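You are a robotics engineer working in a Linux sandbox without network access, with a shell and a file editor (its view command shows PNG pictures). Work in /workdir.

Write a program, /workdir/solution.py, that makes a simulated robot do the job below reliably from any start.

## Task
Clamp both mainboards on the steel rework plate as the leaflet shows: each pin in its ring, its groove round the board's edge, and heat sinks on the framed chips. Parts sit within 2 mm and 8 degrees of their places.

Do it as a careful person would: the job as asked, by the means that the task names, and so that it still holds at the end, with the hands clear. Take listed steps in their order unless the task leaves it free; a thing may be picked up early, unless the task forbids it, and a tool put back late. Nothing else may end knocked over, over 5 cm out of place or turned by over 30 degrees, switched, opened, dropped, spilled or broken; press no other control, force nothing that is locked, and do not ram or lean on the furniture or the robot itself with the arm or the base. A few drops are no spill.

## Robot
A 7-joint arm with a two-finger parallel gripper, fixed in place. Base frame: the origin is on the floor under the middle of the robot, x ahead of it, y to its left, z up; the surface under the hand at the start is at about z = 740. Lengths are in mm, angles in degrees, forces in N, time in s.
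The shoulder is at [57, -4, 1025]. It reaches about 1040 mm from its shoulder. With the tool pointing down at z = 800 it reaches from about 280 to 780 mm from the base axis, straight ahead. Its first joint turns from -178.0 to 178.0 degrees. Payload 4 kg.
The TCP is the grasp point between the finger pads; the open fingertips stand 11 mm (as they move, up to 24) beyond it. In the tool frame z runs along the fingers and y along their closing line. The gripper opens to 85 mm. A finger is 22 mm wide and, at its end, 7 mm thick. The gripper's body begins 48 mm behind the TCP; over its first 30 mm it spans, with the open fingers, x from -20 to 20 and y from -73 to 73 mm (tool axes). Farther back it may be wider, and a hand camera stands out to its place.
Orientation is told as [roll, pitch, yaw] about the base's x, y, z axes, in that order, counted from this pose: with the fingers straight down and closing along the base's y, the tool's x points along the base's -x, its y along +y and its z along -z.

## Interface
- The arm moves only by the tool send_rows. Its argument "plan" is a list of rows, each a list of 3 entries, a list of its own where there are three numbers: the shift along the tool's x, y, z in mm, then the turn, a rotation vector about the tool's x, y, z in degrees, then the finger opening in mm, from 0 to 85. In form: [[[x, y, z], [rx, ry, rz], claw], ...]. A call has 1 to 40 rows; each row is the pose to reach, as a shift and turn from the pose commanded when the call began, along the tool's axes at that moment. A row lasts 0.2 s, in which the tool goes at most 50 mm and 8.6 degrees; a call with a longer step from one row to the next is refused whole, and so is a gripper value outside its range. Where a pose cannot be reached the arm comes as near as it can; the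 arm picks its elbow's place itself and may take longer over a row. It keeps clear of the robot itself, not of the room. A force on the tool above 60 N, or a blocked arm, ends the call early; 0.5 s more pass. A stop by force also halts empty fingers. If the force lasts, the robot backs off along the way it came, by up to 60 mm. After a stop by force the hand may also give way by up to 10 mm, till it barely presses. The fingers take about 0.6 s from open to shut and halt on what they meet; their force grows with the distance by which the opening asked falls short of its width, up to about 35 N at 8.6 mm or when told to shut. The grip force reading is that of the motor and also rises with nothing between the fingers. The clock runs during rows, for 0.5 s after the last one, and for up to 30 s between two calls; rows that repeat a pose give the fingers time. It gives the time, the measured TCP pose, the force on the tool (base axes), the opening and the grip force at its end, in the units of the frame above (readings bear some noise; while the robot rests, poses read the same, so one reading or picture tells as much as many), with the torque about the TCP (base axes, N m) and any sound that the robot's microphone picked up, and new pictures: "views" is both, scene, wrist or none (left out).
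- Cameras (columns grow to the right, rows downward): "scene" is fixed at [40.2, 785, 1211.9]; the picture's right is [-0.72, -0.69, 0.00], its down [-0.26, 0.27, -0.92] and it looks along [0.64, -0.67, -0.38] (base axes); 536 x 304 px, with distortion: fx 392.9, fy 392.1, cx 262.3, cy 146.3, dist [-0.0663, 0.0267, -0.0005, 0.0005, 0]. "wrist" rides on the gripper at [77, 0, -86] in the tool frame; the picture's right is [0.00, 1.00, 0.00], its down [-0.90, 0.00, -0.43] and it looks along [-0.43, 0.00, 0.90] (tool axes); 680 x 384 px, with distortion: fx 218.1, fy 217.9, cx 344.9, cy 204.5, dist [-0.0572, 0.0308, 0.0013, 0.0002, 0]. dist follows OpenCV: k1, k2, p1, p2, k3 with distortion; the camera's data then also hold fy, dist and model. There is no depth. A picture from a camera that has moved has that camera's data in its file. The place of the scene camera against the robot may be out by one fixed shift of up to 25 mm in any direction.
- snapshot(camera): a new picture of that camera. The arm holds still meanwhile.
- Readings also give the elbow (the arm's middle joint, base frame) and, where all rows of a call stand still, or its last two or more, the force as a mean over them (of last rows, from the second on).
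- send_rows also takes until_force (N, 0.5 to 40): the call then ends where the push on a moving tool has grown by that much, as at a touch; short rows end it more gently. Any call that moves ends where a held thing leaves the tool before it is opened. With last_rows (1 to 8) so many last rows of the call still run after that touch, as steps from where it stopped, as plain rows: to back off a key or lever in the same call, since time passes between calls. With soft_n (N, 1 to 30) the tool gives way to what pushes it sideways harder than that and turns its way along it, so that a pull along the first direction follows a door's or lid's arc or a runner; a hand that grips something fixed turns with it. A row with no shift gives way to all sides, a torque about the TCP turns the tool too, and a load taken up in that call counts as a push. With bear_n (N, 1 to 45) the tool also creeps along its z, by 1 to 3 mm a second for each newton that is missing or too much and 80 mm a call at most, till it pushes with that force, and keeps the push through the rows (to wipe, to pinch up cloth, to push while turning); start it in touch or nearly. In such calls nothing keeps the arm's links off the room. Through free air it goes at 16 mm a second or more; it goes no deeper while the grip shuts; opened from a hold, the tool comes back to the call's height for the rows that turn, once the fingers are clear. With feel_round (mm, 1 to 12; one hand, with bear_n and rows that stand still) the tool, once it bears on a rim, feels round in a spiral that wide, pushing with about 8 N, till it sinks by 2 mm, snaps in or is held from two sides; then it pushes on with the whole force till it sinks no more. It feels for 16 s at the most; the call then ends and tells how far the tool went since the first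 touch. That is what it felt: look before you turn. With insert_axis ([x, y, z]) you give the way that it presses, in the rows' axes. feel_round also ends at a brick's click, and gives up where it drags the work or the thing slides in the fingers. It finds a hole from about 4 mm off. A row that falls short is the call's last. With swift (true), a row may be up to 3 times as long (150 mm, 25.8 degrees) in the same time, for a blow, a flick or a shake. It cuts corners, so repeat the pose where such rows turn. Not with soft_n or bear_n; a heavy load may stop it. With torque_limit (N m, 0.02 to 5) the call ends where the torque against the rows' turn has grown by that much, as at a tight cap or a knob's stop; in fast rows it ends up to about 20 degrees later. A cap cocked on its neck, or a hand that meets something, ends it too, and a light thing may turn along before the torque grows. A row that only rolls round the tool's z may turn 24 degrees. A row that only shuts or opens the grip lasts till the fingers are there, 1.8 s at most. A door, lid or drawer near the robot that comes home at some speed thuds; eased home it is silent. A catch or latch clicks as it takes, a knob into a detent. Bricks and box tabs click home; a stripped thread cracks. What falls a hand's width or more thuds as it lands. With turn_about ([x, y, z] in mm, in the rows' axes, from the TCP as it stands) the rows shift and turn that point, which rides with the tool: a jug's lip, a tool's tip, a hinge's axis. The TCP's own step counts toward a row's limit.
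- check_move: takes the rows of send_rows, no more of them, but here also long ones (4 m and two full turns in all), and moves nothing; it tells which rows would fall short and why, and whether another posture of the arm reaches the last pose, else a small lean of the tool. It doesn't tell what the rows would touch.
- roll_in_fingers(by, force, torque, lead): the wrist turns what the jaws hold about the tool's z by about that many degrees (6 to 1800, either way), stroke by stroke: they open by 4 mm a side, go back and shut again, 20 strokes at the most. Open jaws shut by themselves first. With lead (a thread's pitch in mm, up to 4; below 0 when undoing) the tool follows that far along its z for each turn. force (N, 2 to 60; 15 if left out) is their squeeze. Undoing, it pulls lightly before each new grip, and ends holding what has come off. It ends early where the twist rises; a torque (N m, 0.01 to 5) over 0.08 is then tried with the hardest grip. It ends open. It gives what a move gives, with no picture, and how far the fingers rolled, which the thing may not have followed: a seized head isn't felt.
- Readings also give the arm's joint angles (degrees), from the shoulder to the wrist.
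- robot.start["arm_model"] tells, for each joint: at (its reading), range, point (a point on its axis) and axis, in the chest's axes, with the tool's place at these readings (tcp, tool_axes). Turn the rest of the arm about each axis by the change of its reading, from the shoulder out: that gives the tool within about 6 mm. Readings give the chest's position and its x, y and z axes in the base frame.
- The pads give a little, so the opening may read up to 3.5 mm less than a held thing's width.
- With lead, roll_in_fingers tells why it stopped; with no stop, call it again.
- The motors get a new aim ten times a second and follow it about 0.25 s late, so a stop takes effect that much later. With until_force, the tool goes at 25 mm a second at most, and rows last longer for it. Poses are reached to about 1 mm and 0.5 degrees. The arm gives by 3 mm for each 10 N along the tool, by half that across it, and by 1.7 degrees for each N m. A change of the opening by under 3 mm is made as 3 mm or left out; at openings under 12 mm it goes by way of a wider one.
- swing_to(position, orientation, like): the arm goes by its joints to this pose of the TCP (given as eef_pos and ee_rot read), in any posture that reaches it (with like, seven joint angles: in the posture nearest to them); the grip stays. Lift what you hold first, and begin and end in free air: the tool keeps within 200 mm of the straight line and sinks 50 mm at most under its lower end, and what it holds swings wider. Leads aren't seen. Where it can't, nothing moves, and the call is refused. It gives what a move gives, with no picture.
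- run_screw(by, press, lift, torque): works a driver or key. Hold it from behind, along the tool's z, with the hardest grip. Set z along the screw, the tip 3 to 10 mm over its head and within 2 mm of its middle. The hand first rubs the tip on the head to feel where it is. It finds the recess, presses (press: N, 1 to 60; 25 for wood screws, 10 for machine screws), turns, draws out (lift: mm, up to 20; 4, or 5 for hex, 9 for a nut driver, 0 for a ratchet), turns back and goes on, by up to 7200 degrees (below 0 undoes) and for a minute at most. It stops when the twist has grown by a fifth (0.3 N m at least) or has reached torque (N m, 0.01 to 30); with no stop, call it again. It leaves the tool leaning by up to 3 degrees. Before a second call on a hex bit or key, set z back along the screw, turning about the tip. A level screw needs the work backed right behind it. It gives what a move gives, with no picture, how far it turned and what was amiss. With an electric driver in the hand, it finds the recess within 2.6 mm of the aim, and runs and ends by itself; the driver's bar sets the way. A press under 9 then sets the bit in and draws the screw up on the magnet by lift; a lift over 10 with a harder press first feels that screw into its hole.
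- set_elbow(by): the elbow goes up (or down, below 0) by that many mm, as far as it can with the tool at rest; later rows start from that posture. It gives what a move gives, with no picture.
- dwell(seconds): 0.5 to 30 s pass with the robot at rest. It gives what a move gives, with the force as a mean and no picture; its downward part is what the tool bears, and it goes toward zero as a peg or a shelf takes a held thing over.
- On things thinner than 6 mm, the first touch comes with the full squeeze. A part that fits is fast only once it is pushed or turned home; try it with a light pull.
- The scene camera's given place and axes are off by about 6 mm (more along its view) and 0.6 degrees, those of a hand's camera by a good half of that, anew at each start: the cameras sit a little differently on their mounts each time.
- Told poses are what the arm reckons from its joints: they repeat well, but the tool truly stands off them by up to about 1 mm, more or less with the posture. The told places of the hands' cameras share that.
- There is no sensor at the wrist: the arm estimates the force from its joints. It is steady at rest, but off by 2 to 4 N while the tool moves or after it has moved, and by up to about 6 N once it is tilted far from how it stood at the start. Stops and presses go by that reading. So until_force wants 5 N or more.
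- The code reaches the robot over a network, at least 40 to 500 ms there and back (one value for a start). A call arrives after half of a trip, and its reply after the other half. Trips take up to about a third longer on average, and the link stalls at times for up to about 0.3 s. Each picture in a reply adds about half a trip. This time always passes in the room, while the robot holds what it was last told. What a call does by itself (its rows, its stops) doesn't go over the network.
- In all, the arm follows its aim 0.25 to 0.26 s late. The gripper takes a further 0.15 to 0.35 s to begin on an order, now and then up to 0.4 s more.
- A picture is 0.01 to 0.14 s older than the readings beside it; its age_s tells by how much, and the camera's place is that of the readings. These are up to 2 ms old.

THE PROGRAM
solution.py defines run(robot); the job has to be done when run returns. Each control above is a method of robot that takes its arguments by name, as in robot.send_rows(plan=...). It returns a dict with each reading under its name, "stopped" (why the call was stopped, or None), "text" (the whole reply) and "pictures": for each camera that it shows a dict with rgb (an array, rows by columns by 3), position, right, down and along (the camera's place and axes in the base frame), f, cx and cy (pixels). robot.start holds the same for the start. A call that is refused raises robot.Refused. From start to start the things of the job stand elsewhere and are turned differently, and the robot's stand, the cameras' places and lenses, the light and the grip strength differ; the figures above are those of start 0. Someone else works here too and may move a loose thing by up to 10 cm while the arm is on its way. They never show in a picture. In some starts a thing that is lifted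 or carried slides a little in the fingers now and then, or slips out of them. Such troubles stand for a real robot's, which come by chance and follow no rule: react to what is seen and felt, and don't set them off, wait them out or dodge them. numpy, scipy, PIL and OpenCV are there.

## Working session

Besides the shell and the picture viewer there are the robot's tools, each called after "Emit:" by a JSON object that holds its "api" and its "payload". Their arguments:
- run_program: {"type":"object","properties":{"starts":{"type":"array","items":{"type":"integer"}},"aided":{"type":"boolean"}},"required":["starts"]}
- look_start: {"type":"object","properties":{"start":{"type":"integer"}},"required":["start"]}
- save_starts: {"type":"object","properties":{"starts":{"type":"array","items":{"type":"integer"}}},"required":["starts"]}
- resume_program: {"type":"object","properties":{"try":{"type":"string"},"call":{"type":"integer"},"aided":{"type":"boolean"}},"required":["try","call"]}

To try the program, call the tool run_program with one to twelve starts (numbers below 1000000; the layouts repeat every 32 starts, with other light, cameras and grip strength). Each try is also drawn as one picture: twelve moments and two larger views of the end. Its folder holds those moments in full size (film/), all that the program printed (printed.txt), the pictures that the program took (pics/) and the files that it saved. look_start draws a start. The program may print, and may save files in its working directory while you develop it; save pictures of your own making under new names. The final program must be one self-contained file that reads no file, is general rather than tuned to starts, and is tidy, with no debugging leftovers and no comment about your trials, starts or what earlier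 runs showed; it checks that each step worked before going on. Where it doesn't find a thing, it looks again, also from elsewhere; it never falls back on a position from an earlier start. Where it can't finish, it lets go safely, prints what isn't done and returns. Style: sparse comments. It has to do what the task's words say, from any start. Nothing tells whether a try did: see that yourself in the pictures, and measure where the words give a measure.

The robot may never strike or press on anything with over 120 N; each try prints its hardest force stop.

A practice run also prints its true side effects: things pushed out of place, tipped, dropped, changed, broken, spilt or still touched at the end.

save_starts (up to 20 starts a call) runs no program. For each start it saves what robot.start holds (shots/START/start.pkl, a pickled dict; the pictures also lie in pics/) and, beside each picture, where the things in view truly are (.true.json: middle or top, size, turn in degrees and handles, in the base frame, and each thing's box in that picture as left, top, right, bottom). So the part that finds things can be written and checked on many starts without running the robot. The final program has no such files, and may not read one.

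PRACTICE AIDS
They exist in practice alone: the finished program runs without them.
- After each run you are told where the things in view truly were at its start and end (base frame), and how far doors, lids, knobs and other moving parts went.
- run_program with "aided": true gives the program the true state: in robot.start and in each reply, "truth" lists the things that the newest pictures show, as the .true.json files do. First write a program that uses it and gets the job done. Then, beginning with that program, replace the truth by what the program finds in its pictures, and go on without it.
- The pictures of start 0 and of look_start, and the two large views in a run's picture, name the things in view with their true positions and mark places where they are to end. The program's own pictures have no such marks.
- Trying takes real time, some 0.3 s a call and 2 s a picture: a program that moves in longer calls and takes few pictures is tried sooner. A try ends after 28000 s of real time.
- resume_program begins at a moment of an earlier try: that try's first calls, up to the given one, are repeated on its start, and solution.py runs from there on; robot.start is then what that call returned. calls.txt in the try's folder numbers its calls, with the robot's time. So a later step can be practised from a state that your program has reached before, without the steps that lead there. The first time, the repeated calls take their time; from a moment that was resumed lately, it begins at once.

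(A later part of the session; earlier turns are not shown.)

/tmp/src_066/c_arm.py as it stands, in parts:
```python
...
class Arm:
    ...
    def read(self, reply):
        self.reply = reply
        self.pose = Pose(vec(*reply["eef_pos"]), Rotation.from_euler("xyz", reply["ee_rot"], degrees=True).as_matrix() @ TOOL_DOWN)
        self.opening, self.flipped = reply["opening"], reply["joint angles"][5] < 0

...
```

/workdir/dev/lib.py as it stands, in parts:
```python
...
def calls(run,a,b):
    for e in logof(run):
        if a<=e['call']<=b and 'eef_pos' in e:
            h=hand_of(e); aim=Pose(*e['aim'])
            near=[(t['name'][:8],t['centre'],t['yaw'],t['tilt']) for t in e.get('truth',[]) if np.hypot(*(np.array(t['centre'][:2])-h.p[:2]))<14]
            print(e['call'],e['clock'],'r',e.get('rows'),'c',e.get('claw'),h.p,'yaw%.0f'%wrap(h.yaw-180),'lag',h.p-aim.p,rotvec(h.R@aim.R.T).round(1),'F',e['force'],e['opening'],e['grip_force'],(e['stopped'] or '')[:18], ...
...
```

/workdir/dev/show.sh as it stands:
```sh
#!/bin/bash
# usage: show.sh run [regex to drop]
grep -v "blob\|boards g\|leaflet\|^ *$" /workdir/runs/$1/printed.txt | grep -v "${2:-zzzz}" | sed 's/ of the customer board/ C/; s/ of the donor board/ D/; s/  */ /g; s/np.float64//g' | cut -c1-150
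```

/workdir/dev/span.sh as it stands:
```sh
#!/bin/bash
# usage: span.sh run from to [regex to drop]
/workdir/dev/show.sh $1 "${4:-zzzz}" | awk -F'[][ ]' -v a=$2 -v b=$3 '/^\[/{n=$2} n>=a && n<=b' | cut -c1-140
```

Emit:
{"api": "run_program", "payload": {"starts": [234,266,298,330,236,237,238,239,240,241,242,243]}}

```text
start 234: the program ran to its end; ended at 925 s after 457 calls; force stops 0; side effects: none; picture: runs/067_start234/film.png
truly, at the start (base frame, mm): customer mainboard middle [669.0, 214.0, 756.0], turned -90.0 degrees; donor mainboard middle [669.0, 309.0, 756.0], turned -90.0 degrees; steel rework plate middle [557.0, -23.0, 753.0], turned -4.0 degrees; red clamp pin middle [696.0, -162.0, 754.0], turned 62.0 degrees; red clamp pin middle [708.0, -100.0, 754.0], turned -73.0 degrees; blue clamp pin middle [522.0, -205.0, 754.0], turned 18.0 degrees; blue clamp pin middle [555.0, -283.0, 754.0], turned -171.0 degrees; yellow clamp pin middle [726.0, -230.0, 754.0], turned 177.0 degrees; red clamp pin middle [491.0, -188.0, 754.0], turned -173.0 degrees; red clamp pin middle [595.0, -126.0, 754.0], turned 26.0 degrees; blue clamp pin middle [712.0, 97.0, 754.0], turned -93.0 degrees; blue clamp pin middle [430.0, -168.0, 747.0], turned 89.0 degrees; large heat sink middle [726.0, 66.0, 751.0], turned 5.0 degrees; small heat sink middle [397.0, 201.0, 745.0], turned -106.0 degrees; large heat sink middle [758.0, 284.0, 748.0], turned -166.0 degrees; small heat sink middle [522.0, 359.0, 751.0], turned 69.0 degrees
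truly, at the end (base frame, mm): customer mainboard middle [501.0, -17.0, 758.0], turned -2.0 degrees; donor mainboard middle [612.0, -20.0, 758.0], turned -2.0 degrees; steel rework plate middle [557.0, -18.0, 753.0], turned -2.0 degrees; red clamp pin middle [607.0, -60.0, 760.0], turned 66.0 degrees; red clamp pin middle [620.0, 19.0, 760.0], turned 165.0 degrees; blue clamp pin middle [527.0, -33.0, 760.0], turned 135.0 degrees; blue clamp pin middle [585.0, -18.0, 760.0], turned -139.0 degrees; yellow clamp pin middle [529.0, -1.0, 760.0], turned -171.0 degrees; red clamp pin middle [504.0, -56.0, 760.0], turned -144.0 degrees; red clamp pin middle [496.0, 24.0, 760.0], turned 40.0 degrees; blue clamp pin middle [641.0, -15.0, 760.0], turned -169.0 degrees; blue clamp pin middle [473.0, -13.0, 760.0], turned -142.0 degrees; large heat sink middle [495.0, -1.0, 763.0], turned -2.0 degrees; small heat sink middle [508.0, -37.0, 763.0], turned 178.0 degrees; large heat sink middle [616.0, -36.0, 763.0], turned 178.0 degrees; small heat sink middle [621.0, 1.0, 763.0], turned -1.0 degrees

start 266: the program ran to its end; ended at 985 s after 395 calls; force stops 0; side effects: none; picture: runs/067_start266/film.png
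truly, at the start (base frame, mm): customer mainboard middle [669.0, 214.0, 756.0], turned -90.0 degrees; donor mainboard middle [669.0, 309.0, 756.0], turned -90.0 degrees; steel rework plate middle [557.0, -23.0, 753.0], turned -4.0 degrees; red clamp pin middle [696.0, -162.0, 754.0], turned 62.0 degrees; red clamp pin middle [708.0, -100.0, 754.0], turned -73.0 degrees; blue clamp pin middle [522.0, -205.0, 754.0], turned 18.0 degrees; blue clamp pin middle [555.0, -283.0, 754.0], turned -171.0 degrees; yellow clamp pin middle [726.0, -230.0, 754.0], turned 177.0 degrees; red clamp pin middle [491.0, -188.0, 754.0], turned -173.0 degrees; red clamp pin middle [595.0, -126.0, 754.0], turned 26.0 degrees; blue clamp pin middle [712.0, 97.0, 754.0], turned -93.0 degrees; blue clamp pin middle [430.0, -168.0, 747.0], turned 89.0 degrees; large heat sink middle [726.0, 66.0, 751.0], turned 5.0 degrees; small heat sink middle [397.0, 201.0, 745.0], turned -106.0 degrees; large heat sink middle [758.0, 284.0, 748.0], turned -166.0 degrees; small heat sink middle [522.0, 359.0, 751.0], turned 69.0 degrees
truly, at the end (base frame, mm): customer mainboard middle [503.0, -19.0, 758.0], turned -4.0 degrees; donor mainboard middle [615.0, -27.0, 758.0], turned -4.0 degrees; steel rework plate middle [559.0, -23.0, 753.0], turned -4.0 degrees; red clamp pin middle [608.0, -67.0, 760.0], turned 75.0 degrees; red clamp pin middle [624.0, 12.0, 760.0], turned -67.0 degrees; blue clamp pin middle [530.0, -37.0, 760.0], turned 150.0 degrees; blue clamp pin middle [587.0, -25.0, 760.0], turned -151.0 degrees; yellow clamp pin middle [532.0, -6.0, 760.0], turned -172.0 degrees; red clamp pin middle [505.0, -59.0, 760.0], turned -147.0 degrees; red clamp pin middle [499.0, 20.0,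 760.0], turned 40.0 degrees; blue clamp pin middle [643.0, -23.0, 760.0], turned -171.0 degrees; blue clamp pin middle [476.0, -16.0, 760.0], turned -141.0 degrees; large heat sink middle [498.0, -4.0, 763.0], turned -4.0 degrees; small heat sink middle [510.0, -40.0, 763.0], turned 175.0 degrees; large heat sink middle [617.0, -43.0, 763.0], turned 176.0 degrees; small heat sink middle [624.0, -6.0, 763.0], turned -3.0 degrees

start 298: the program ran to its end; ended at 1135 s after 504 calls; force stops 0; side effects: none; picture: runs/067_start298/film.png
truly, at the start (base frame, mm): customer mainboard middle [669.0, 214.0, 756.0], turned -90.0 degrees; donor mainboard middle [669.0, 309.0, 756.0], turned -90.0 degrees; steel rework plate middle [557.0, -23.0, 753.0], turned -4.0 degrees; red clamp pin middle [696.0, -162.0, 754.0], turned 62.0 degrees; red clamp pin middle [708.0, -100.0, 754.0], turned -73.0 degrees; blue clamp pin middle [522.0, -205.0, 754.0], turned 18.0 degrees; blue clamp pin middle [555.0, -283.0, 754.0], turned -171.0 degrees; yellow clamp pin middle [726.0, -230.0, 754.0], turned 177.0 degrees; red clamp pin middle [491.0, -188.0, 754.0], turned -173.0 degrees; red clamp pin middle [595.0, -126.0, 754.0], turned 26.0 degrees; blue clamp pin middle [712.0, 97.0, 754.0], turned -93.0 degrees; blue clamp pin middle [430.0, -168.0, 747.0], turned 89.0 degrees; large heat sink middle [726.0, 66.0, 751.0], turned 5.0 degrees; small heat sink middle [397.0, 201.0, 745.0], turned -106.0 degrees; large heat sink middle [758.0, 284.0, 748.0], turned -166.0 degrees; small heat sink middle [522.0, 359.0, 751.0], turned 69.0 degrees
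truly, at the end (base frame, mm): customer mainboard middle [502.0, -19.0, 758.0], turned -4.0 degrees; donor mainboard middle [614.0, -27.0, 758.0], turned -4.0 degrees; steel rework plate middle [558.0, -23.0, 753.0], turned -4.0 degrees; red clamp pin middle [606.0, -66.0, 760.0], turned 72.0 degrees; red clamp pin middle [622.0, 12.0, 760.0], turned -62.0 degrees; blue clamp pin middle [529.0, -38.0, 760.0], turned 133.0 degrees; blue clamp pin middle [642.0, -22.0, 760.0], turned -175.0 degrees; yellow clamp pin middle [531.0, -5.0, 760.0], turned -172.0 degrees; red clamp pin middle [503.0, -60.0, 760.0], turned -147.0 degrees; red clamp pin middle [499.0, 20.0, 760.0], turned 37.0 degrees; blue clamp pin middle [474.0, -16.0, 760.0], turned -82.0 degrees; blue clamp pin middle [586.0, -25.0, 760.0], turned -89.0 degrees; large heat sink middle [497.0, -4.0, 763.0], turned -4.0 degrees; small heat sink middle [509.0, -40.0, 763.0], turned 175.0 degrees; large heat sink middle [616.0, -43.0, 763.0], turned 176.0 degrees; small heat sink middle [623.0, -7.0, 763.0], turned -3.0 degrees

start 330: the program ran to its end; ended at 1058 s after 435 calls; force stops 0; side effects: none; picture: runs/067_start330/film.png
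truly, at the start (base frame, mm): customer mainboard middle [669.0, 214.0, 756.0], turned -90.0 degrees; donor mainboard middle [669.0, 309.0, 756.0], turned -90.0 degrees; steel rework plate middle [557.0, -23.0, 753.0], turned -4.0 degrees; red clamp pin middle [696.0, -162.0, 754.0], turned 62.0 degrees; red clamp pin middle [708.0, -100.0, 754.0], turned -73.0 degrees; blue clamp pin middle [522.0, -205.0, 754.0], turned 18.0 degrees; blue clamp pin middle [555.0, -283.0, 754.0], turned -171.0 degrees; yellow clamp pin middle [726.0, -230.0, 754.0], turned 177.0 degrees; red clamp pin middle [491.0, -188.0, 754.0], turned -173.0 degrees; red clamp pin middle [595.0, -126.0, 754.0], turned 26.0 degrees; blue clamp pin middle [712.0, 97.0, 754.0], turned -93.0 degrees; blue clamp pin middle [430.0, -168.0, 747.0], turned 89.0 degrees; large heat sink middle [726.0, 66.0, 751.0], turned 5.0 degrees; small heat sink middle [397.0, 201.0, 745.0], turned -106.0 degrees; large heat sink middle [758.0, 284.0, 748.0], turned -166.0 degrees; small heat sink middle [522.0, 359.0, 751.0], turned 69.0 degrees
truly, at the end (base frame, mm): customer mainboard middle [503.0, -19.0, 758.0], turned -4.0 degrees; donor mainboard middle [615.0, -27.0, 758.0], turned -4.0 degrees; steel rework plate middle [559.0, -23.0, 753.0], turned -4.0 degrees; red clamp pin middle [607.0, -66.0, 760.0], turned 73.0 degrees; red clamp pin middle [624.0, 12.0, 760.0], turned -77.0 degrees; blue clamp pin middle [530.0, -38.0, 760.0], turned 134.0 degrees; blue clamp pin middle [587.0, -25.0, 760.0], turned -160.0 degrees; yellow clamp pin middle [531.0, -6.0, 760.0], turned -172.0 degrees; red clamp pin middle [504.0, -59.0, 760.0], turned -147.0 degrees; red clamp pin middle [499.0, 20.0,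 760.0], turned 38.0 degrees; blue clamp pin middle [643.0, -22.0, 760.0], turned -171.0 degrees; blue clamp pin middle [476.0, -16.0, 760.0], turned -142.0 degrees; large heat sink middle [498.0, -4.0, 763.0], turned -4.0 degrees; small heat sink middle [510.0, -40.0, 763.0], turned 174.0 degrees; large heat sink middle [617.0, -43.0, 763.0], turned 176.0 degrees; small heat sink middle [624.0, -7.0, 763.0], turned -5.0 degrees

start 236: the program ran to its end; ended at 748 s after 348 calls; force stops 0; side effects: none; picture: runs/067_start236/film.png
truly, at the start (base frame, mm): customer mainboard middle [715.0, 235.0, 756.0], turned -90.0 degrees; donor mainboard middle [715.0, 330.0, 756.0], turned -90.0 degrees; steel rework plate middle [625.0, 65.0, 753.0], turned -90.0 degrees; red clamp pin middle [709.0, -70.0, 754.0], turned -105.0 degrees; red clamp pin middle [664.0, -71.0, 754.0], turned -173.0 degrees; blue clamp pin middle [505.0, 10.0, 754.0], turned 0.0 degrees; blue clamp pin middle [595.0, -203.0, 754.0], turned -11.0 degrees; yellow clamp pin middle [691.0, -287.0, 748.0], turned -168.0 degrees; red clamp pin middle [504.0, -247.0, 754.0], turned 128.0 degrees; red clamp pin middle [740.0, -127.0, 754.0], turned -36.0 degrees; blue clamp pin middle [776.0, 134.0, 754.0], turned -54.0 degrees; blue clamp pin middle [521.0, -168.0, 754.0], turned 87.0 degrees; large heat sink middle [719.0, 165.0, 751.0], turned -155.0 degrees; small heat sink middle [476.0, 124.0, 745.0], turned -157.0 degrees; large heat sink middle [639.0, 404.0, 751.0], turned -50.0 degrees; small heat sink middle [587.0, 355.0, 751.0], turned -50.0 degrees
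truly, at the end (base frame, mm): customer mainboard middle [625.0, 121.0, 758.0], turned -90.0 degrees; donor mainboard middle [625.0, 10.0, 758.0], turned -90.0 degrees; steel rework plate middle [625.0, 65.0, 753.0], turned -90.0 degrees; red clamp pin middle [585.0, 117.0, 760.0], turned -98.0 degrees; red clamp pin middle [665.0, 127.0, 760.0], turned -128.0 degrees; blue clamp pin middle [609.0, 93.0, 760.0], turned 1.0 degrees; blue clamp pin middle [624.0, 37.0, 760.0], turned 17.0 degrees; yellow clamp pin middle [641.0, 93.0, 760.0], turned -139.0 degrees; red clamp pin middle [585.0, 14.0, 760.0], turned -179.0 degrees; red clamp pin middle [665.0, 3.0, 760.0], turned -20.0 degrees; blue clamp pin middle [626.0, 149.0, 760.0], turned -99.0 degrees; blue clamp pin middle [631.0, -18.0, 760.0], turned -123.0 degrees; large heat sink middle [609.0, 6.0, 763.0], turned -89.0 degrees; small heat sink middle [605.0, 113.0, 763.0], turned 90.0 degrees; large heat sink middle [640.0, 127.0, 763.0], turned -90.0 degrees; small heat sink middle [646.0, 1.0, 763.0], turned -90.0 degrees

start 237: the program ran to its end; ended at 702 s after 333 calls; force stops 0; side effects: none; picture: runs/067_start237/film.png
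truly, at the start (base frame, mm): customer mainboard middle [715.0, 185.0, 756.0], turned -90.0 degrees; donor mainboard middle [715.0, 280.0, 756.0], turned -90.0 degrees; steel rework plate middle [625.0, 15.0, 753.0], turned -90.0 degrees; red clamp pin middle [755.0, 107.0, 754.0], turned -110.0 degrees; red clamp pin middle [746.0, -101.0, 754.0], turned -169.0 degrees; blue clamp pin middle [588.0, -298.0, 754.0], turned 118.0 degrees; blue clamp pin middle [643.0, -340.0, 748.0], turned -74.0 degrees; yellow clamp pin middle [737.0, -219.0, 754.0], turned 57.0 degrees; red clamp pin middle [431.0, -126.0, 748.0], turned -63.0 degrees; red clamp pin middle [680.0, -170.0, 754.0], turned -72.0 degrees; blue clamp pin middle [787.0, -129.0, 754.0], turned -114.0 degrees; blue clamp pin middle [518.0, -280.0, 754.0], turned 17.0 degrees; large heat sink middle [763.0, -18.0, 751.0], turned -115.0 degrees; small heat sink middle [442.0, 19.0, 745.0], turned 56.0 degrees; large heat sink middle [610.0, 250.0, 751.0], turned -90.0 degrees; small heat sink middle [523.0, 289.0, 751.0], turned 65.0 degrees
truly, at the end (base frame, mm): customer mainboard middle [626.0, 72.0, 758.0], turned -90.0 degrees; donor mainboard middle [626.0, -41.0, 758.0], turned -90.0 degrees; steel rework plate middle [625.0, 15.0, 753.0], turned -90.0 degrees; red clamp pin middle [665.0, 78.0, 760.0], turned -111.0 degrees; red clamp pin middle [585.0, 66.0, 760.0], turned -124.0 degrees; blue clamp pin middle [632.0, -68.0, 760.0], turned -92.0 degrees; blue clamp pin middle [625.0, -13.0, 760.0], turned 16.0 degrees; yellow clamp pin middle [641.0, 43.0, 760.0], turned 72.0 degrees; red clamp pin middle [586.0, -36.0, 760.0], turned -47.0 degrees; red clamp pin middle [665.0, -46.0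, 760.0], turned -57.0 degrees; blue clamp pin middle [610.0, 44.0, 760.0], turned -159.0 degrees; blue clamp pin middle [627.0, 99.0, 760.0], turned 47.0 degrees; large heat sink middle [640.0, 78.0, 763.0], turned 90.0 degrees; small heat sink middle [647.0, -49.0, 763.0], turned 91.0 degrees; large heat sink middle [610.0, -45.0, 763.0], turned -91.0 degrees; small heat sink middle [606.0, 64.0, 763.0], turned -91.0 degrees

start 238: the program ran to its end; ended at 699 s after 329 calls; force stops 0; side effects: none; picture: runs/067_start238/film.png
truly, at the start (base frame, mm): customer mainboard middle [715.0, 185.0, 756.0], turned -90.0 degrees; donor mainboard middle [715.0, 280.0, 756.0], turned -90.0 degrees; steel rework plate middle [656.0, 3.0, 753.0], turned -177.0 degrees; red clamp pin middle [607.0, 141.0, 754.0], turned 54.0 degrees; red clamp pin middle [606.0, 107.0, 754.0], turned 126.0 degrees; blue clamp pin middle [451.0, 20.0, 748.0], turned -176.0 degrees; blue clamp pin middle [602.0, -289.0, 754.0], turned -163.0 degrees; yellow clamp pin middle [642.0, -285.0, 754.0], turned -169.0 degrees; red clamp pin middle [545.0, -137.0, 754.0], turned 65.0 degrees; red clamp pin middle [752.0, -126.0, 754.0], turned 137.0 degrees; blue clamp pin middle [726.0, 112.0, 754.0], turned -76.0 degrees; blue clamp pin middle [477.0, -197.0, 748.0], turned 136.0 degrees; large heat sink middle [698.0, 234.0, 751.0], turned -117.0 degrees; small heat sink middle [509.0, -8.0, 751.0], turned -76.0 degrees; large heat sink middle [677.0, 336.0, 751.0], turned 121.0 degrees; small heat sink middle [494.0, 320.0, 751.0], turned 0.0 degrees
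truly, at the end (base frame, mm): customer mainboard middle [713.0, 6.0, 758.0], turned -177.0 degrees; donor mainboard middle [601.0, 0.0, 758.0], turned -177.0 degrees; steel rework plate middle [657.0, 3.0, 753.0], turned -177.0 degrees; red clamp pin middle [603.0, 40.0, 760.0], turned 56.0 degrees; red clamp pin middle [706.0, 46.0, 760.0], turned 130.0 degrees; blue clamp pin middle [741.0, 7.0, 760.0], turned -173.0 degrees; blue clamp pin middle [629.0, 1.0, 760.0], turned -55.0 degrees; yellow clamp pin middle [686.0, -11.0, 760.0], turned -61.0 degrees; red clamp pin middle [598.0, -40.0, 760.0], turned 83.0 degrees; red clamp pin middle [721.0, -33.0, 760.0], turned -69.0 degrees; blue clamp pin middle [684.0, 22.0, 760.0], turned -43.0 degrees; blue clamp pin middle [574.0, -7.0, 760.0], turned -115.0 degrees; large heat sink middle [719.0, -8.0, 763.0], turned -177.0 degrees; small heat sink middle [704.0, 26.0, 763.0], turned 2.0 degrees; large heat sink middle [597.0, 15.0, 763.0], turned -177.0 degrees; small heat sink middle [594.0, -21.0, 763.0], turned 4.0 degrees

start 239: the program ran to its end; ended at 715 s after 363 calls; force stops 0; side effects: none; picture: runs/067_start239/film.png
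truly, at the start (base frame, mm): customer mainboard middle [715.0, 235.0, 756.0], turned -90.0 degrees; donor mainboard middle [715.0, 330.0, 756.0], turned -90.0 degrees; steel rework plate middle [656.0, 48.0, 753.0], turned 134.0 degrees; red clamp pin middle [738.0, -135.0, 754.0], turned -129.0 degrees; red clamp pin middle [804.0, -158.0, 747.0], turned 88.0 degrees; blue clamp pin middle [539.0, -241.0, 754.0], turned 126.0 degrees; blue clamp pin middle [714.0, -248.0, 754.0], turned 13.0 degrees; yellow clamp pin middle [728.0, -205.0, 754.0], turned -62.0 degrees; red clamp pin middle [387.0, 40.0, 748.0], turned -40.0 degrees; red clamp pin middle [644.0, -137.0, 754.0], turned -26.0 degrees; blue clamp pin middle [700.0, -116.0, 754.0], turned -113.0 degrees; blue clamp pin middle [571.0, -142.0, 754.0], turned -50.0 degrees; large heat sink middle [637.0, 212.0, 751.0], turned 2.0 degrees; small heat sink middle [520.0, 283.0, 751.0], turned -58.0 degrees; large heat sink middle [602.0, 387.0, 751.0], turned 10.0 degrees; small heat sink middle [558.0, 214.0, 751.0], turned 66.0 degrees
truly, at the end (base frame, mm): customer mainboard middle [695.0, 7.0, 758.0], turned 134.0 degrees; donor mainboard middle [617.0, 88.0, 758.0], turned 134.0 degrees; steel rework plate middle [656.0, 48.0, 753.0], turned 134.0 degrees; red clamp pin middle [721.0, 39.0, 760.0], turned -96.0 degrees; red clamp pin middle [649.0, 112.0, 760.0], turned 127.0 degrees; blue clamp pin middle [594.0, 104.0, 760.0], turned 155.0 degrees; blue clamp pin middle [636.0, 68.0, 760.0], turned -29.0 degrees; yellow clamp pin middle [665.0, 16.0, 760.0], turned 27.0 degrees; red clamp pin middle [584.0, 65.0, 760.0], turned -11.0 degrees; red clamp pin middle [671.0, -24.0, 760.0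], turned 2.0 degrees; blue clamp pin middle [687.0, 39.0, 760.0], turned 5.0 degrees; blue clamp pin middle [714.0, -13.0, 760.0], turned 67.0 degrees; large heat sink middle [689.0, -8.0, 763.0], turned 134.0 degrees; small heat sink middle [596.0, 79.0, 763.0], turned -46.0 degrees; large heat sink middle [626.0, 102.0, 763.0], turned -46.0 degrees; teal work board middle [640.0, 65.0, 747.0], turned -90.0 degrees

start 240: the program ran to its end; ended at 841 s after 360 calls; force stops 0; side effects: none; picture: runs/067_start240/film.png
truly, at the start (base frame, mm): customer mainboard middle [665.0, 235.0, 756.0], turned -90.0 degrees; donor mainboard middle [665.0, 330.0, 756.0], turned -90.0 degrees; steel rework plate middle [575.0, 65.0, 753.0], turned -90.0 degrees; red clamp pin middle [675.0, -37.0, 754.0], turned -17.0 degrees; red clamp pin middle [673.0, -82.0, 754.0], turned 108.0 degrees; blue clamp pin middle [471.0, 168.0, 754.0], turned -102.0 degrees; blue clamp pin middle [673.0, -259.0, 754.0], turned 50.0 degrees; yellow clamp pin middle [638.0, -164.0, 754.0], turned 29.0 degrees; red clamp pin middle [516.0, -252.0, 754.0], turned 113.0 degrees; red clamp pin middle [709.0, -14.0, 754.0], turned 14.0 degrees; blue clamp pin middle [739.0, 35.0, 754.0], turned 60.0 degrees; blue clamp pin middle [429.0, -195.0, 748.0], turned 171.0 degrees; large heat sink middle [560.0, 267.0, 751.0], turned 68.0 degrees; small heat sink middle [457.0, 372.0, 751.0], turned -42.0 degrees; large heat sink middle [545.0, 324.0, 751.0], turned 4.0 degrees; small heat sink middle [351.0, 131.0, 745.0], turned -168.0 degrees
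truly, at the end (base frame, mm): customer mainboard middle [575.0, 122.0, 758.0], turned -90.0 degrees; donor mainboard middle [575.0, 10.0, 758.0], turned -90.0 degrees; steel rework plate middle [575.0, 65.0, 753.0], turned -90.0 degrees; red clamp pin middle [535.0, 118.0, 760.0], turned 27.0 degrees; red clamp pin middle [615.0, 4.0, 760.0], turned 123.0 degrees; blue clamp pin middle [560.0, 94.0, 760.0], turned -116.0 degrees; blue clamp pin middle [576.0, 37.0, 760.0], turned 140.0 degrees; yellow clamp pin middle [591.0, 94.0, 760.0], turned 45.0 degrees; red clamp pin middle [536.0, 14.0, 760.0], turned 173.0 degrees; red clamp pin middle [615.0, 128.0, 760.0], turned 60.0 degrees; blue clamp pin middle [577.0, 149.0, 760.0], turned 61.0 degrees; blue clamp pin middle [581.0, -19.0, 760.0], turned -42.0 degrees; large heat sink middle [590.0, 128.0, 763.0], turned -90.0 degrees; small heat sink middle [596.0, 2.0, 763.0], turned -90.0 degrees; large heat sink middle [559.0, 6.0, 763.0], turned 89.0 degrees; small heat sink middle [556.0, 114.0, 763.0], turned 89.0 degrees

start 241: the program ran to its end; ended at 742 s after 354 calls; force stops 0; side effects: none; picture: runs/067_start241/film.png
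truly, at the start (base frame, mm): customer mainboard middle [715.0, 235.0, 756.0], turned -90.0 degrees; donor mainboard middle [715.0, 330.0, 756.0], turned -90.0 degrees; steel rework plate middle [625.0, 65.0, 753.0], turned -90.0 degrees; red clamp pin middle [731.0, 146.0, 754.0], turned 98.0 degrees; red clamp pin middle [770.0, -13.0, 754.0], turned 53.0 degrees; blue clamp pin middle [428.0, 40.0, 748.0], turned -26.0 degrees; blue clamp pin middle [725.0, -233.0, 754.0], turned 170.0 degrees; yellow clamp pin middle [756.0, -257.0, 754.0], turned -137.0 degrees; red clamp pin middle [517.0, -291.0, 747.0], turned 178.0 degrees; red clamp pin middle [651.0, -114.0, 754.0], turned 100.0 degrees; blue clamp pin middle [787.0, -119.0, 754.0], turned -125.0 degrees; blue clamp pin middle [533.0, -73.0, 754.0], turned 144.0 degrees; large heat sink middle [719.0, 3.0, 751.0], turned 76.0 degrees; small heat sink middle [520.0, -6.0, 751.0], turned -147.0 degrees; large heat sink middle [597.0, 396.0, 751.0], turned 89.0 degrees; small heat sink middle [494.0, 245.0, 751.0], turned 141.0 degrees
truly, at the end (base frame, mm): customer mainboard middle [625.0, 121.0, 758.0], turned -90.0 degrees; donor mainboard middle [624.0, 9.0, 758.0], turned -90.0 degrees; steel rework plate middle [625.0, 65.0, 753.0], turned -90.0 degrees; red clamp pin middle [664.0, 128.0, 760.0], turned 98.0 degrees; red clamp pin middle [585.0, 117.0, 760.0], turned 98.0 degrees; blue clamp pin middle [627.0, 149.0, 760.0], turned -26.0 degrees; blue clamp pin middle [624.0, 37.0, 760.0], turned -99.0 degrees; yellow clamp pin middle [641.0, 93.0, 760.0], turned 179.0 degrees; red clamp pin middle [585.0, 14.0, 760.0], turned -85.0 degrees; red clamp pin middle [664.0, 2.0, 760.0], turned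 144.0 degrees; blue clamp pin middle [632.0, -19.0, 760.0], turned 9.0 degrees; blue clamp pin middle [609.0, 93.0, 760.0], turned 158.0 degrees; large heat sink middle [640.0, 127.0, 763.0], turned 90.0 degrees; small heat sink middle [605.0, 113.0, 763.0], turned 90.0 degrees; large heat sink middle [609.0, 5.0, 763.0], turned 90.0 degrees; small heat sink middle [646.0, 2.0, 763.0], turned 91.0 degrees

start 242: the program ran to its end; ended at 900 s after 406 calls; force stops 0; side effects: none; picture: runs/067_start242/film.png
truly, at the start (base frame, mm): customer mainboard middle [665.0, 185.0, 756.0], turned -90.0 degrees; donor mainboard middle [665.0, 280.0, 756.0], turned -90.0 degrees; steel rework plate middle [575.0, 15.0, 753.0], turned -90.0 degrees; red clamp pin middle [709.0, -27.0, 754.0], turned -41.0 degrees; red clamp pin middle [694.0, 45.0, 754.0], turned 49.0 degrees; blue clamp pin middle [323.0, -100.0, 748.0], turned -150.0 degrees; blue clamp pin middle [693.0, -295.0, 754.0], turned 120.0 degrees; yellow clamp pin middle [585.0, -263.0, 754.0], turned 47.0 degrees; red clamp pin middle [450.0, -281.0, 754.0], turned 109.0 degrees; red clamp pin middle [739.0, -160.0, 754.0], turned 80.0 degrees; blue clamp pin middle [701.0, -182.0, 754.0], turned 46.0 degrees; blue clamp pin middle [502.0, -192.0, 754.0], turned -4.0 degrees; large heat sink middle [666.0, 86.0, 751.0], turned -7.0 degrees; small heat sink middle [529.0, -119.0, 751.0], turned 58.0 degrees; large heat sink middle [579.0, 277.0, 751.0], turned -17.0 degrees; small heat sink middle [447.0, 327.0, 751.0], turned 167.0 degrees
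truly, at the end (base frame, mm): customer mainboard middle [575.0, 71.0, 758.0], turned -90.0 degrees; donor mainboard middle [575.0, -40.0, 758.0], turned -90.0 degrees; steel rework plate middle [575.0, 15.0, 753.0], turned -90.0 degrees; red clamp pin middle [535.0, 68.0, 760.0], turned -38.0 degrees; red clamp pin middle [615.0, 77.0, 760.0], turned 46.0 degrees; blue clamp pin middle [575.0, -13.0, 760.0], turned -116.0 degrees; blue clamp pin middle [581.0, -69.0, 760.0], turned -91.0 degrees; yellow clamp pin middle [591.0, 43.0, 760.0], turned 77.0 degrees; red clamp pin middle [535.0, -36.0, 760.0], turned 138.0 degrees; red clamp pin middle [615.0, -46.0, 760.0], turned 126.0 degrees; blue clamp pin middle [577.0, 99.0, 760.0], turned 61.0 degrees; blue clamp pin middle [558.0, 43.0, 760.0], turned 14.0 degrees; large heat sink middle [590.0, 77.0, 763.0], turned -89.0 degrees; small heat sink middle [555.0, 63.0, 763.0], turned 89.0 degrees; large heat sink middle [559.0, -44.0, 763.0], turned 90.0 degrees; small heat sink middle [595.0, -48.0, 763.0], turned 91.0 degrees

start 243: the program ran to its end; ended at 827 s after 391 calls; force stops 0; side effects: none; picture: runs/067_start243/film.png
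truly, at the start (base frame, mm): customer mainboard middle [665.0, -15.0, 756.0], turned -90.0 degrees; donor mainboard middle [665.0, 80.0, 756.0], turned -90.0 degrees; steel rework plate middle [593.0, -169.0, 753.0], turned 8.0 degrees; red clamp pin middle [679.0, -343.0, 754.0], turned 161.0 degrees; red clamp pin middle [625.0, -284.0, 754.0], turned -175.0 degrees; blue clamp pin middle [405.0, -223.0, 748.0], turned 63.0 degrees; blue clamp pin middle [558.0, -539.0, 748.0], turned -119.0 degrees; yellow clamp pin middle [650.0, -521.0, 754.0], turned 19.0 degrees; red clamp pin middle [462.0, -411.0, 754.0], turned -67.0 degrees; red clamp pin middle [677.0, -287.0, 754.0], turned 180.0 degrees; blue clamp pin middle [754.0, -409.0, 747.0], turned -90.0 degrees; blue clamp pin middle [380.0, -306.0, 748.0], turned 143.0 degrees; large heat sink middle [733.0, 24.0, 751.0], turned 133.0 degrees; small heat sink middle [540.0, 130.0, 751.0], turned -103.0 degrees; large heat sink middle [588.0, 151.0, 751.0], turned -145.0 degrees; small heat sink middle [509.0, 118.0, 751.0], turned 124.0 degrees
truly, at the end (base frame, mm): customer mainboard middle [538.0, -176.0, 758.0], turned 8.0 degrees; donor mainboard middle [649.0, -160.0, 758.0], turned 8.0 degrees; steel rework plate middle [594.0, -168.0, 753.0], turned 8.0 degrees; red clamp pin middle [650.0, -120.0, 760.0], turned 168.0 degrees; red clamp pin middle [527.0, -138.0, 760.0], turned -168.0 degrees; blue clamp pin middle [568.0, -188.0, 760.0], turned 176.0 degrees; blue clamp pin middle [622.0, -164.0, 760.0], turned -96.0 degrees; yellow clamp pin middle [563.0, -156.0, 760.0], turned 88.0 degrees; red clamp pin middle [650.0, -200.0, 760.0], turned 107.0 degrees; red clamp pin middle [548.0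, -216.0, 760.0], turned 172.0 degrees; blue clamp pin middle [676.0, -150.0, 760.0], turned 16.0 degrees; blue clamp pin middle [511.0, -178.0, 760.0], turned -88.0 degrees; large heat sink middle [530.0, -162.0, 763.0], turned -171.0 degrees; small heat sink middle [654.0, -138.0, 763.0], turned -172.0 degrees; large heat sink middle [655.0, -175.0, 763.0], turned -172.0 degrees; small heat sink middle [549.0, -194.0, 763.0], turned 8.0 degrees
```

```bash
cd /workdir && cat dev/tr.sh; N=14 W=90 dev/tr.sh 067 | cut -c1-170 | head -90; for s in 234 266 298 330; do echo "#### $s"; grep -n "== large heat sink of the donor" -A0 runs/067_start$s/printed.txt | cut -c1-120; done
```

```text
#!/bin/bash
# troubles of runs
for r in "$@"; do for d in /workdir/runs/$r*; do n=$(basename $d); echo "## $n"; /workdir/dev/show.sh $n | grep "Looking\|STOP\|AMISS\|TROUBLE\|Stopped\|Both\|restage\|UNWIND\|SOUND\|slide\|NUDGE\|Error\|withdraw" | cut -c1-${W:-90} | head -${N:-14}; done; done
## 067_start234
[81 204] restage [20.35 0. 0. ] slants 0 0 end tilt 90 [ 601.06 -197.86 753.37]
[126 287] restage [17.88 0. 15.01] slants 40 45 end tilt 5 [ 586.06 -197.89 754.5 ]
[337 690] restage [19.63 0. -5.26] slants 15 15 end tilt 90 [569.91 252.07 753.87]
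[353 720] restage [-15.96 0. 19.02] slants 50 35 end tilt 5 [569.91 252.07 752.05]
[389 796] AMISS blue pin D
[433 879] AMISS blue pin D
Both boards are clamped and all heat sinks are in place.
## 067_start236
[45 136] STOP stopped in row 4: the held thing left the tool; the commanded pose is now th
Looking again: a part slipped out of the fingers.
Looking again: no red pin is where one was seen.
Both boards are clamped and all heat sinks are in place.
## 067_start237
Both boards are clamped and all heat sinks are in place.
## 067_start238
Both boards are clamped and all heat sinks are in place.
## 067_start239
[223 452] restage [19.65 0. -5.27] slants 15 15 end tilt 90 [ 617.5 -118. 753.39]
[239 481] restage [17.88 -0. 15.01] slants 40 45 end tilt 5 [ 572.5 -163. 754.51]
Both boards are clamped and all heat sinks are in place.
## 067_start240
[27 102] STOP stopped in row 1: the held thing left the tool; the commanded pose is now th
Looking again: a part slipped out of the fingers.
[329 764] STOP stopped in row 1: the held thing left the tool; the commanded pose is now t
Looking again: a part slipped out of the fingers.
Both boards are clamped and all heat sinks are in place.
## 067_start241
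[229 491] restage [17.88 0. 15.01] slants 40 45 end tilt 5 [ 526. -239.5 754.59]
Both boards are clamped and all heat sinks are in place.
## 067_start242
[307 654] STOP stopped in row 9: the held thing left the tool; the commanded pose is now t
Looking again: a part slipped out of the fingers.
Looking again: no part is in sight for the small heat sink D.
[319 700] restage [-24.04 -2.37 0. ] slants 20 20 end tilt 90 [566.5 192.5 751.27]
[344 759] restage [ 16.97 0. -20.22] slants 40 40 end tilt 100 [566.5 192.5 752.15]
[365 810] restage [21.63 0. 15.14] slants 35 45 end tilt 10 [566.5 192.5 752.15]
Both boards are clamped and all heat sinks are in place.
## 067_start243
[157 353] restage [20.53 0. -7.47] slants 20 20 end tilt 90 [ 538.87 -307.11 753.58]
Looking again: the fingers did not close on the part as planned.
[171 395] restage [17.55 17.55 -0. ] slants 45 0 end tilt 90 [ 538.87 -307.11 753.55]
[187 426] restage [18.92 0. 10.92] slants 30 45 end tilt 15 [ 538.87 -307.11 755.75]
[346 739] AMISS blue pin D
Both boards are clamped and all heat sinks are in place.
## 067_start266
[75 224] restage [20.35 0. 0. ] slants 0 0 end tilt 90 [ 599.5 -199. 753.28]
[111 310] restage [17.88 0. 15.01] slants 40 45 end tilt 5 [ 584.5 -199. 754.4]
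[318 794] restage [19.63 0. -5.26] slants 15 15 end tilt 90 [584.5 221. 753.78]
[334 833] restage [-17.87 0. 14.99] slants 40 35 end tilt 15 [584.5 221. 753.16]
Both boards are clamped and all heat sinks are in place.
## 067_start298
[77 212] restage [20.35 0. 0. ] slants 0 0 end tilt 90 [ 601. -199. 754.28]
[115 292] restage [17.88 0. 15.01] slants 40 45 end tilt 5 [ 586. -199. 755.4]
Looking again: no blue pin is where one was seen.
[131 337] restage [20.53 0. 7.47] slants 20 50 end tilt 20 [ 586. -199. 756.86]
Looking again: the arm has no clear way.
[155 393] restage [20.53 0. 7.47] slants 20 50 end tilt 20 [ 586. -199. 756.86]
Looking again: the arm has no clear way.
[263 624] restage [21.16 0. 9.87] slants 25 50 end tilt 15 [ 601. -154. 756.45]
Looking again: the arm has no clear way.
[287 680] restage [21.16 -0. 9.87] slants 25 45 end tilt 20 [ 601. -154. 756.86]
[407 930] restage [-20.01 0. -3.53] slants 10 10 end tilt 90 [571. 251. 754.78]
[423 962] restage [15.96 -0. 19.02] slants 50 35 end tilt 5 [571. 251. 752.95]
[460 1047] AMISS red pin D
Both boards are clamped and all heat sinks are in place.
## 067_start330
[75 224] restage [20.35 0. 0. ] slants 0 0 end tilt 90 [ 478. -259. 753.57]
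[112 311] restage [17.88 0. 15.01] slants 40 45 end tilt 5 [ 478. -259. 754.69]
[321 796] restage [-20.01 0. -3.53] slants 10 10 end tilt 90 [583. 221. 754.07]
[338 831] restage [17.87 0. 14.99] slants 40 35 end tilt 15 [583. 221. 753.45]
[362 885] STOP stopped in row 5: the held thing left the tool; the commanded pose is now t
Looking again: a part slipped out of the fingers.
[390 953] AMISS blue pin D
Both boards are clamped and all heat sinks are in place.
#### 234
415:[334 682] == large heat sink of the donor board copper 16.0 [757.63 285.18 747.87] False
--
418:[337 690] == large heat sink of the donor board copper 16.0 [757.98 284.53 747.87] True
--
423:[350 715] == large heat sink of the donor board copper 16.0 [570.31 252.1  753.87] False
--
426:[353 720] == large heat sink of the donor board copper 16.0 [570.61 252.48 753.87] True
--
431:[367 752] == large heat sink of the donor board copper 16.0 [570.38 252.01 752.61] False
--
434:[370 760] == large heat sink of the donor board copper 16.0 [570.06 253.21 751.37] True
#### 266
384:[314 781] == large heat sink of the donor board copper 16.0 [757.59 285.01 747.78] False
--
389:[318 794] == large heat sink of the donor board copper 16.0 [757.53 284.52 747.78] True
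--
394:[331 826] == large heat sink of the donor board copper 16.0 [584.31 221.63 753.55] False
--
397:[334 833] == large heat sink of the donor board copper 16.0 [584.07 221.86 753.78] True
--
402:[348 872] == large heat sink of the donor board copper 16.0 [585.04 221.13 752.74] False
--
405:[351 880] == large heat sink of the donor board copper 16.0 [583.41 223.12 751.28] True
#### 298
483:[402 913] == large heat sink of the donor board copper 16.0 [758.43 284.63 748.78] False
--
490:[407 930] == large heat sink of the donor board copper 16.0 [758.32 284.81 748.78] True
--
495:[420 957] == large heat sink of the donor board copper 16.0 [570.67 250.99 754.59] False
--
498:[423 962] == large heat sink of the donor board copper 16.0 [570.48 251.3  754.78] True
--
503:[437 997] == large heat sink of the donor board copper 16.0 [571.52 251.07 753.13] False
--
506:[440 1006] == large heat sink of the donor board copper 16.0 [571.43 251.42 752.28] True
#### 330
382:[318 785] == large heat sink of the donor board copper 16.0 [757.46 284.3  748.07] False
--
385:[321 796] == large heat sink of the donor board copper 16.0 [757.78 284.   748.07] True
--
390:[335 825] == large heat sink of the donor board copper 16.0 [582.51 221.47 754.26] False
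--
393:[338 831] == large heat sink of the donor board copper 16.0 [582.4  221.55 754.07] True
--
398:[352 864] == large heat sink of the donor board copper 16.0 [583.58 221.06 752.62] False
--
401:[355 872] == large heat sink of the donor board copper 16.0 [581.81 222.53 751.57] True
--
410:[367 897] == large heat sink of the donor board copper 16.0 [581.97 223.19 754.07] False
--
413:[370 906] == large heat sink of the donor board copper 16.0 [581.95 222.86 751.57] True
```

```bash
cd /workdir && ls dev; cat dev/devhead.py | head -70; for s in 234 243 298 330; do echo "#### $s"; grep -n "audit blue pin of the donor\|audit red pin of the donor\|AMISS\|^\[[0-9 ]*\] == " runs/067_start$s/printed.txt | grep -B9 AMISS | cut -c1-130 | sed 's/of the donor board/D/'; done
```

```text
ba.py
ba2.py
base.py
build.py
cal.pkl
camlib.py
chk.py
devhead.py
e1.py
e2.py
e3.py
e4.py
e5.py
ed.py
fine.py
fix16.npy
fresh.py
hist.py
kick.py
lib.py
mkgrip.py
mkrep.py
mkres.py
mkslide.py
show.sh
sinks.py
slack.py
slides.py
span.sh
stall.py
strip.py
t_aud.py
t_ba3.py
t_ba4.py
t_far.py
t_find.py
t_grips.py
t_outline.py
t_own.py
t_pegs.py
t_push.py
t_rec.py
t_red.py
t_scale.py
t_sinkg.py
t_site.py
t_truth.py
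t_up.py
tr.sh
view.py
x1.py
x2.py
x3.py
x4.py
x_drop.py
x_drop2.py
x_frame.py


import pickle, time
np.set_printoptions(precision=2, suppress=True, linewidth=200)
STATE = {"call": 0, "clock": 0.0}


def note(*a):
    print("[%d %.0f]" % (STATE["call"], STATE["clock"]), *a)


class Logged:
    def __init__(self, robot):
        self.r, self.start, self.Refused, self.log, self.job = robot, robot.start, robot.Refused, [], None

    def __getattr__(self, name):
        def call(**k):
            STATE["call"] += 1
            d = getattr(self.r, name)(**k)
            STATE["clock"] = d.get("clock", 0)
            e = {a: b for a, b in d.items() if a != "pictures"}
            e.update(call=STATE["call"], name=name, opts={a: b for a, b in k.items() if a != "plan"}, pic=bool(d.get("pictures")))
            if self.job:
                h, s = self.job.hand, self.job.site
                aim = self.job.arm.aim
                if "plan" in k:
                    aim = aim.nudged(np.r_[k["plan"][-1][0], k["plan"][-1][1]])
                    e["claw"], e["rows"] = k["plan"][-1][2], len(k["plan"])
                e.update(aim=(aim.p, aim.R), mount=h.mount.copy(), level=s.level, plate=s.plate and (s.plate.p, s.plate.R),
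                         held=h.held and (h.held.kind.colour, h.held.kind.size[0], h.held.offset.p, h.held.offset.R),
                         placed={PLACES.index(x): (p.p, p.R) for x, p in s.placed.items()})
            self.log.append(e)
            if d.get("stopped") and ("until_force" not in k or "force on the tool" not in d["stopped"]):
                note("STOP", d["stopped"])
            if d.get("sound"):
                note("SOUND", d["sound"])
            return d
        return call

    def save(self, last=False):
        pickle.dump(self.log, open("log.pkl", "wb"))
        if last:
            note("END")
            print(" " * 3000)
#### 234
434:[370 760] == large heat sink D copper 16.0 [570.06 253.21 751.37] True
453:[387 793]    audit blue pin D [ 0.94 -0.04 -0.08] [0. 0. 0.] share 0.94
454:[387 793]    audit blue pin D [ 2.91 -1.29 -0.15] [ 0. -0. -0.] share 1.00
455:[387 793]    audit red pin D [ 0.07  0.03 -0.27] [-0. -0. -0.] share 0.98
456:[387 793]    audit red pin D [ 0.75  0.16 -0.02] [-0.  0.  0.] share 1.00
461:[389 796]    audit blue pin D [ 0.89 -0.01 -0.11] [ 0.  0. -0.] share 0.97
462:[389 796]    audit blue pin D [ 2.94 -1.3  -0.11] [-0. -0. -0.] share 1.00
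463:[389 796]    audit red pin D [ 0.06  0.09 -0.18] [-0.  0. -0.] share 0.98
464:[389 796]    audit red pin D [ 0.78  0.11 -0.06] [-0.  0.  0.] share 0.99
466:[389 796] AMISS blue pin D
--
498:[413 841] == small heat sink D copper 11.0 [521.71 358.79 751.37] True
521:[431 876]    audit blue pin D [ 0.91  0.17 -0.08] [0. 0. 0.] share 1.00
522:[431 876]    audit blue pin D [ 3.1   1.   -0.04] [-0.  0.  0.] share 1.00
523:[431 876]    audit red pin D [ 0.16  0.1  -0.02] [ 0.  0. -0.] share 1.00
524:[431 876]    audit red pin D [0.67 0.23 0.  ] [-0.  0.  0.] share 0.97
530:[433 879]    audit blue pin D [ 0.87  0.15 -0.06] [ 0.  0. -0.] share 0.97
531:[433 879]    audit blue pin D [ 3.14  1.   -0.01] [-0.  0.  0.] share 1.00
532:[433 879]    audit red pin D [ 0.13  0.12 -0.03] [ 0.  0. -0.] share 1.00
533:[433 879]    audit red pin D [ 0.62  0.17 -0.  ] [-0.  0.  0.] share 0.99
536:[433 879] AMISS blue pin D
#### 243
382:[326 703] == large heat sink D copper 16.0 [588.4  152.06 751.58] True
405:[344 736]    audit blue pin D [ 0.59 -0.07 -0.15] [-0.  0. -0.] share 1.00
406:[344 736]    audit blue pin D [ 2.84 -0.32  0.  ] [ 0. -0.  0.] share 1.00
407:[344 736]    audit red pin D [-0.04  0.24 -0.02] [0. 0. 0.] share 1.00
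408:[344 736]    audit red pin D [ 0.54  0.03 -0.09] [-0. -0.  0.] share 1.00
413:[346 739]    audit blue pin D [ 0.6  -0.01 -0.17] [-0.  0. -0.] share 0.99
414:[346 739]    audit blue pin D [ 2.84 -0.35 -0.01] [0. 0. 0.] share 1.00
415:[346 739]    audit red pin D [-0.01  0.28 -0.05] [ 0.  0. -0.] share 1.00
416:[346 739]    audit red pin D [ 0.49  0.03 -0.08] [-0.  0. -0.] share 1.00
418:[346 739] AMISS blue pin D
#### 298
506:[440 1006] == large heat sink D copper 16.0 [571.43 251.42 752.28] True
529:[458 1044]    audit blue pin D [ 0.58  0.28 -0.25] [-0.  0. -0.] share 1.00
530:[458 1044]    audit blue pin D [ 0.63  0.14 -0.02] [0. 0. 0.] share 1.00
531:[458 1044]    audit red pin D [ 3.3   0.2  -0.19] [0. 0. 0.] share 0.96
532:[458 1044]    audit red pin D [ 0.29 -0.11 -0.25] [ 0.  0. -0.] share 1.00
537:[460 1047]    audit blue pin D [ 0.57  0.26 -0.13] [0. 0. 0.] share 0.99
538:[460 1047]    audit blue pin D [ 0.66  0.18 -0.01] [0. 0. 0.] share 1.00
539:[460 1047]    audit red pin D [ 3.21  0.2  -0.1 ] [0. 0. 0.] share 0.91
540:[460 1047]    audit red pin D [ 0.25 -0.15 -0.15] [-0.  0. -0.] share 1.00
542:[460 1047] AMISS red pin D
#### 330
413:[370 906] == large heat sink D copper 16.0 [581.95 222.86 751.57] True
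436:[388 948]    audit blue pin D [ 0.34  0.54 -0.24] [0. 0. 0.] share 0.98
437:[388 948]    audit blue pin D [ 2.25 -0.63 -0.16] [-0. -0.  0.] share 1.00
438:[388 948]    audit red pin D [ 0.52 -0.42 -0.25] [0. 0. 0.] share 1.00
439:[388 948]    audit red pin D [ 0.46 -0.01 -0.2 ] [-0.  0. -0.] share 1.00
444:[390 953]    audit blue pin D [ 0.34  0.51 -0.18] [-0.  0.  0.] share 0.99
445:[390 953]    audit blue pin D [ 2.22 -0.63 -0.15] [-0. -0.  0.] share 1.00
446:[390 953]    audit red pin D [ 0.48 -0.44 -0.2 ] [0. 0. 0.] share 1.00
447:[390 953]    audit red pin D [ 0.5  -0.04 -0.18] [ 0.  0. -0.] share 1.00
449:[390 953] AMISS blue pin D
```

```bash
cd /workdir && dev/span.sh 067_start234 413 431 | cut -c1-150 | grep -v audit; cat > /tmp/t4.py <<'E'
exec(open('/workdir/dev/lib.py').read())
calls('067_start234',414,430)
E
python3 /tmp/t4.py | cut -c1-170; cat dev/kick.py | head -30
```

```text
[413 841] upright yellow [521.26 359.81 753.3 ] dz -0.58 share 0.35 coloured 0.44
[413 841] recognise copper 11.0 [521.71 358.79 751.37] up [-0. 0. 1.] miss 0.13/0.18 margin 1.80 views 3
[413 841] == small heat sink D copper 11.0 [521.71 358.79 751.37] True
[413 841] plan [-3. 0. 26.7] yaw 70 12 8
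[414 843] in sight 0.31
[419 851] gripped 10.7 19.8 [-0.3 -0.3 0.67]
[421 856] plate moved [ 0.02 -0.42 0.05] [ 0.03 -0.02 -0.01] share [0.93]
[421 856] held share 0.75
[421 856] gauge in hand [ 0.77 -0. -0. ] error [ 2.06 -2.33 24.65] [ 9.84 -10.01 0.44]
[424 863] feel -0.09 -0.09 [-1.7, -0.8, 3.5]
[425 864] plate moved [ 0.12 -0.16 -0.03] [0.02 0. 0.03] share [0.83]
[425 864] held share 1.00
[425 864] gauge in hand [0.18 0.01 0.05] error [1.62 1.1 1.75] [ 9.79 -10.16 -0.08]
[425 864] short [3.23 2.7 0. ]
[426 866] plate moved [-0.2 -0.23 0.27] [0.02 0.03 0.02] share [0.79]
[426 866] held share 0.85
[426 866] gauge in hand [-0.23 -0.08 -0.43] error [-0.85 -1.02 1.66] [ 9.79 -10.16 -0.1 ]
[426 866] short [0.75 0.58 0. ]
[427 867] plate moved [-0.11 0.05 0.16] [ 0.03 -0.08 0. ] share [0.83]
[427 867] held share 0.85
[427 867] gauge in hand [ 0.13 -0.01 -0.06] error [-1.09 -1.39 1.74] [ 9.79 -10.16 -0.1 ]
[427 867] short [0.52 0.21 0. ]
[430 874] plate moved [0.3 0.42 0.18] [ 0.12 0.05 -0.07] share [0.82]
[431 876] plate moved [-0.31 0.1 -0.11] [ 0.06 -0. -0.01] share [0.92]
414 843.4 r 9 c 23.0 [520.6 356.  804.1] yaw-110 lag [-0.08  0.03 -0.17] [0. 0. 0.] F [-0.2, 1.0, -0.9] 22.9 0.0  []
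415 845.7 r 8 c 23.0 [520.3 355.8 777.2] yaw-110 lag [-0.38 -0.17 -0.87] [0.  0.1 0. ] F [-0.7, -1.1, 0.3] 22.9 0.0  
416 846.9 r 2 c 15.0 [520.4 355.8 777.4] yaw-110 lag [-0.28 -0.17 -0.67] [0.  0.1 0. ] F [-0.6, -1.1, 0.3] 14.8 0.1  
417 848.4 r 2 c 12.0 [520.3 355.8 777.4] yaw-110 lag [-0.31 -0.13 -0.51] [0.  0.1 0. ] F [-0.6, -1.0, 0.2] 11.8 0.1  
418 849.9 r 2 c 9.0 [520.3 355.8 777.4] yaw-110 lag [-0.23 -0.1  -0.38] [0.  0.1 0. ] F [-0.7, -1.1, 0.2] 10.7 19.8  
419 851.0 r 2 c 6.0 [520.3 355.8 777.4] yaw-110 lag [-0.18 -0.07 -0.28] [0. 0. 0.] F [-0.6, -1.0, 0.3] 10.7 19.8  
420 852.8 r 6 c 6.0 [520.2 355.9 811.7] yaw-110 lag [-0.27  0.06  0.29] [0. 0. 0.] F [0.0, -1.2, -1.4] 10.7 19.4  
421 856.2 r 14 c 6.0 [613.6 -10.4 812.5] yaw176 lag [0.55 0.35 0.72] [-0.1 -0.1  0.4] F [-0.2, -1.2, -1.1] 10.7 20.2  []
422 858.0 r 5 c 6.0 [613.2  -6.5 795.5] yaw176 lag [ 0.76  0.79 -0.09] [-0.1 -0.2 -0.1] F [0.2, 0.0, -0.9] 10.7 20.4  
423 861.4 r 14 c 6.0 [612.9  -7.1 789.5] yaw176 lag [0.46 0.19 3.91] [-0.1 -0.1 -0.1] F [-1.1, 0.0, 0.3] 10.7 20.0 stopped in row 14: 
424 862.6 r 3 c 6.0 [613.2  -7.  789.5] yaw176 lag [0.76 0.29 2.2 ] [-0.1 -0.2 -0.1] F [-1.7, -0.8, 3.5] 10.7 19.7  []
425 863.5 r 1 c 6.0 [613.2  -7.  789.5] yaw176 lag [ 0.   0.  -0.3] [-0.1 -0.2 -0.1] F [-0.6, -0.8, 0.3] 10.7 19.7  []
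426 865.7 r 7 c 6.0 [610.7  -9.2 789.3] yaw176 lag [ 0.87  0.32 -0.5 ] [-0.1 -0.2 -0.1] F [-0.4, -0.9, -1.3] 10.7 19.9  []
427 867.1 r 3 c 6.0 [610.2  -9.5 789.3] yaw176 lag [ 1.16  0.57 -0.5 ] [-0.1 -0.2 -0.1] F [0.8, 0.8, -1.4] 10.7 19.8  []
428 868.8 r 2 c 19.0 [609.8 -10.3 789.2] yaw176 lag [ 0.76 -0.23 -0.6 ] [-0.1 -0.2 -0.1] F [-0.4, -0.8, -0.7] 19.2 0.0  
429 870.2 r 4 c 19.0 [610.4 -13.2 807.6] yaw176 lag [ 1.29  0.05 -0.14] [-0.1 -0.3 -0.1] F [0.0, -1.8, -1.5] 19.2 0.1  
430 874.0 r 16 c 85.0 [663.6 -61.6 807.5] yaw-93 lag [ 0.32  0.57 -0.37] [ 0.1 -0.1  0. ] F [-1.2, -0.5, -1.1] 84.7 0.1  []
exec(open('/workdir/dev/lib.py').read()); VERB=False
def kickpics(run,cs,pin,half=42):
    L={e['call']:e for e in logof(run)}; ims=[]
    for c in cs:
        e=L[c]; v=viewof(run,e); pl=Pose(*L[c+1]['plate']); P=pl@PLACES[pin].pose
        ring=P(np.c_[3.65*np.cos(np.arange(12)/12*6.283),3.65*np.sin(np.arange(12)/12*6.283),np.full(12,8)])
        ims.append(crop(v,P(vec(-12,0,8)),half,4,[ring],'%s %d'%(run[-3:],c)))
    return ims
```

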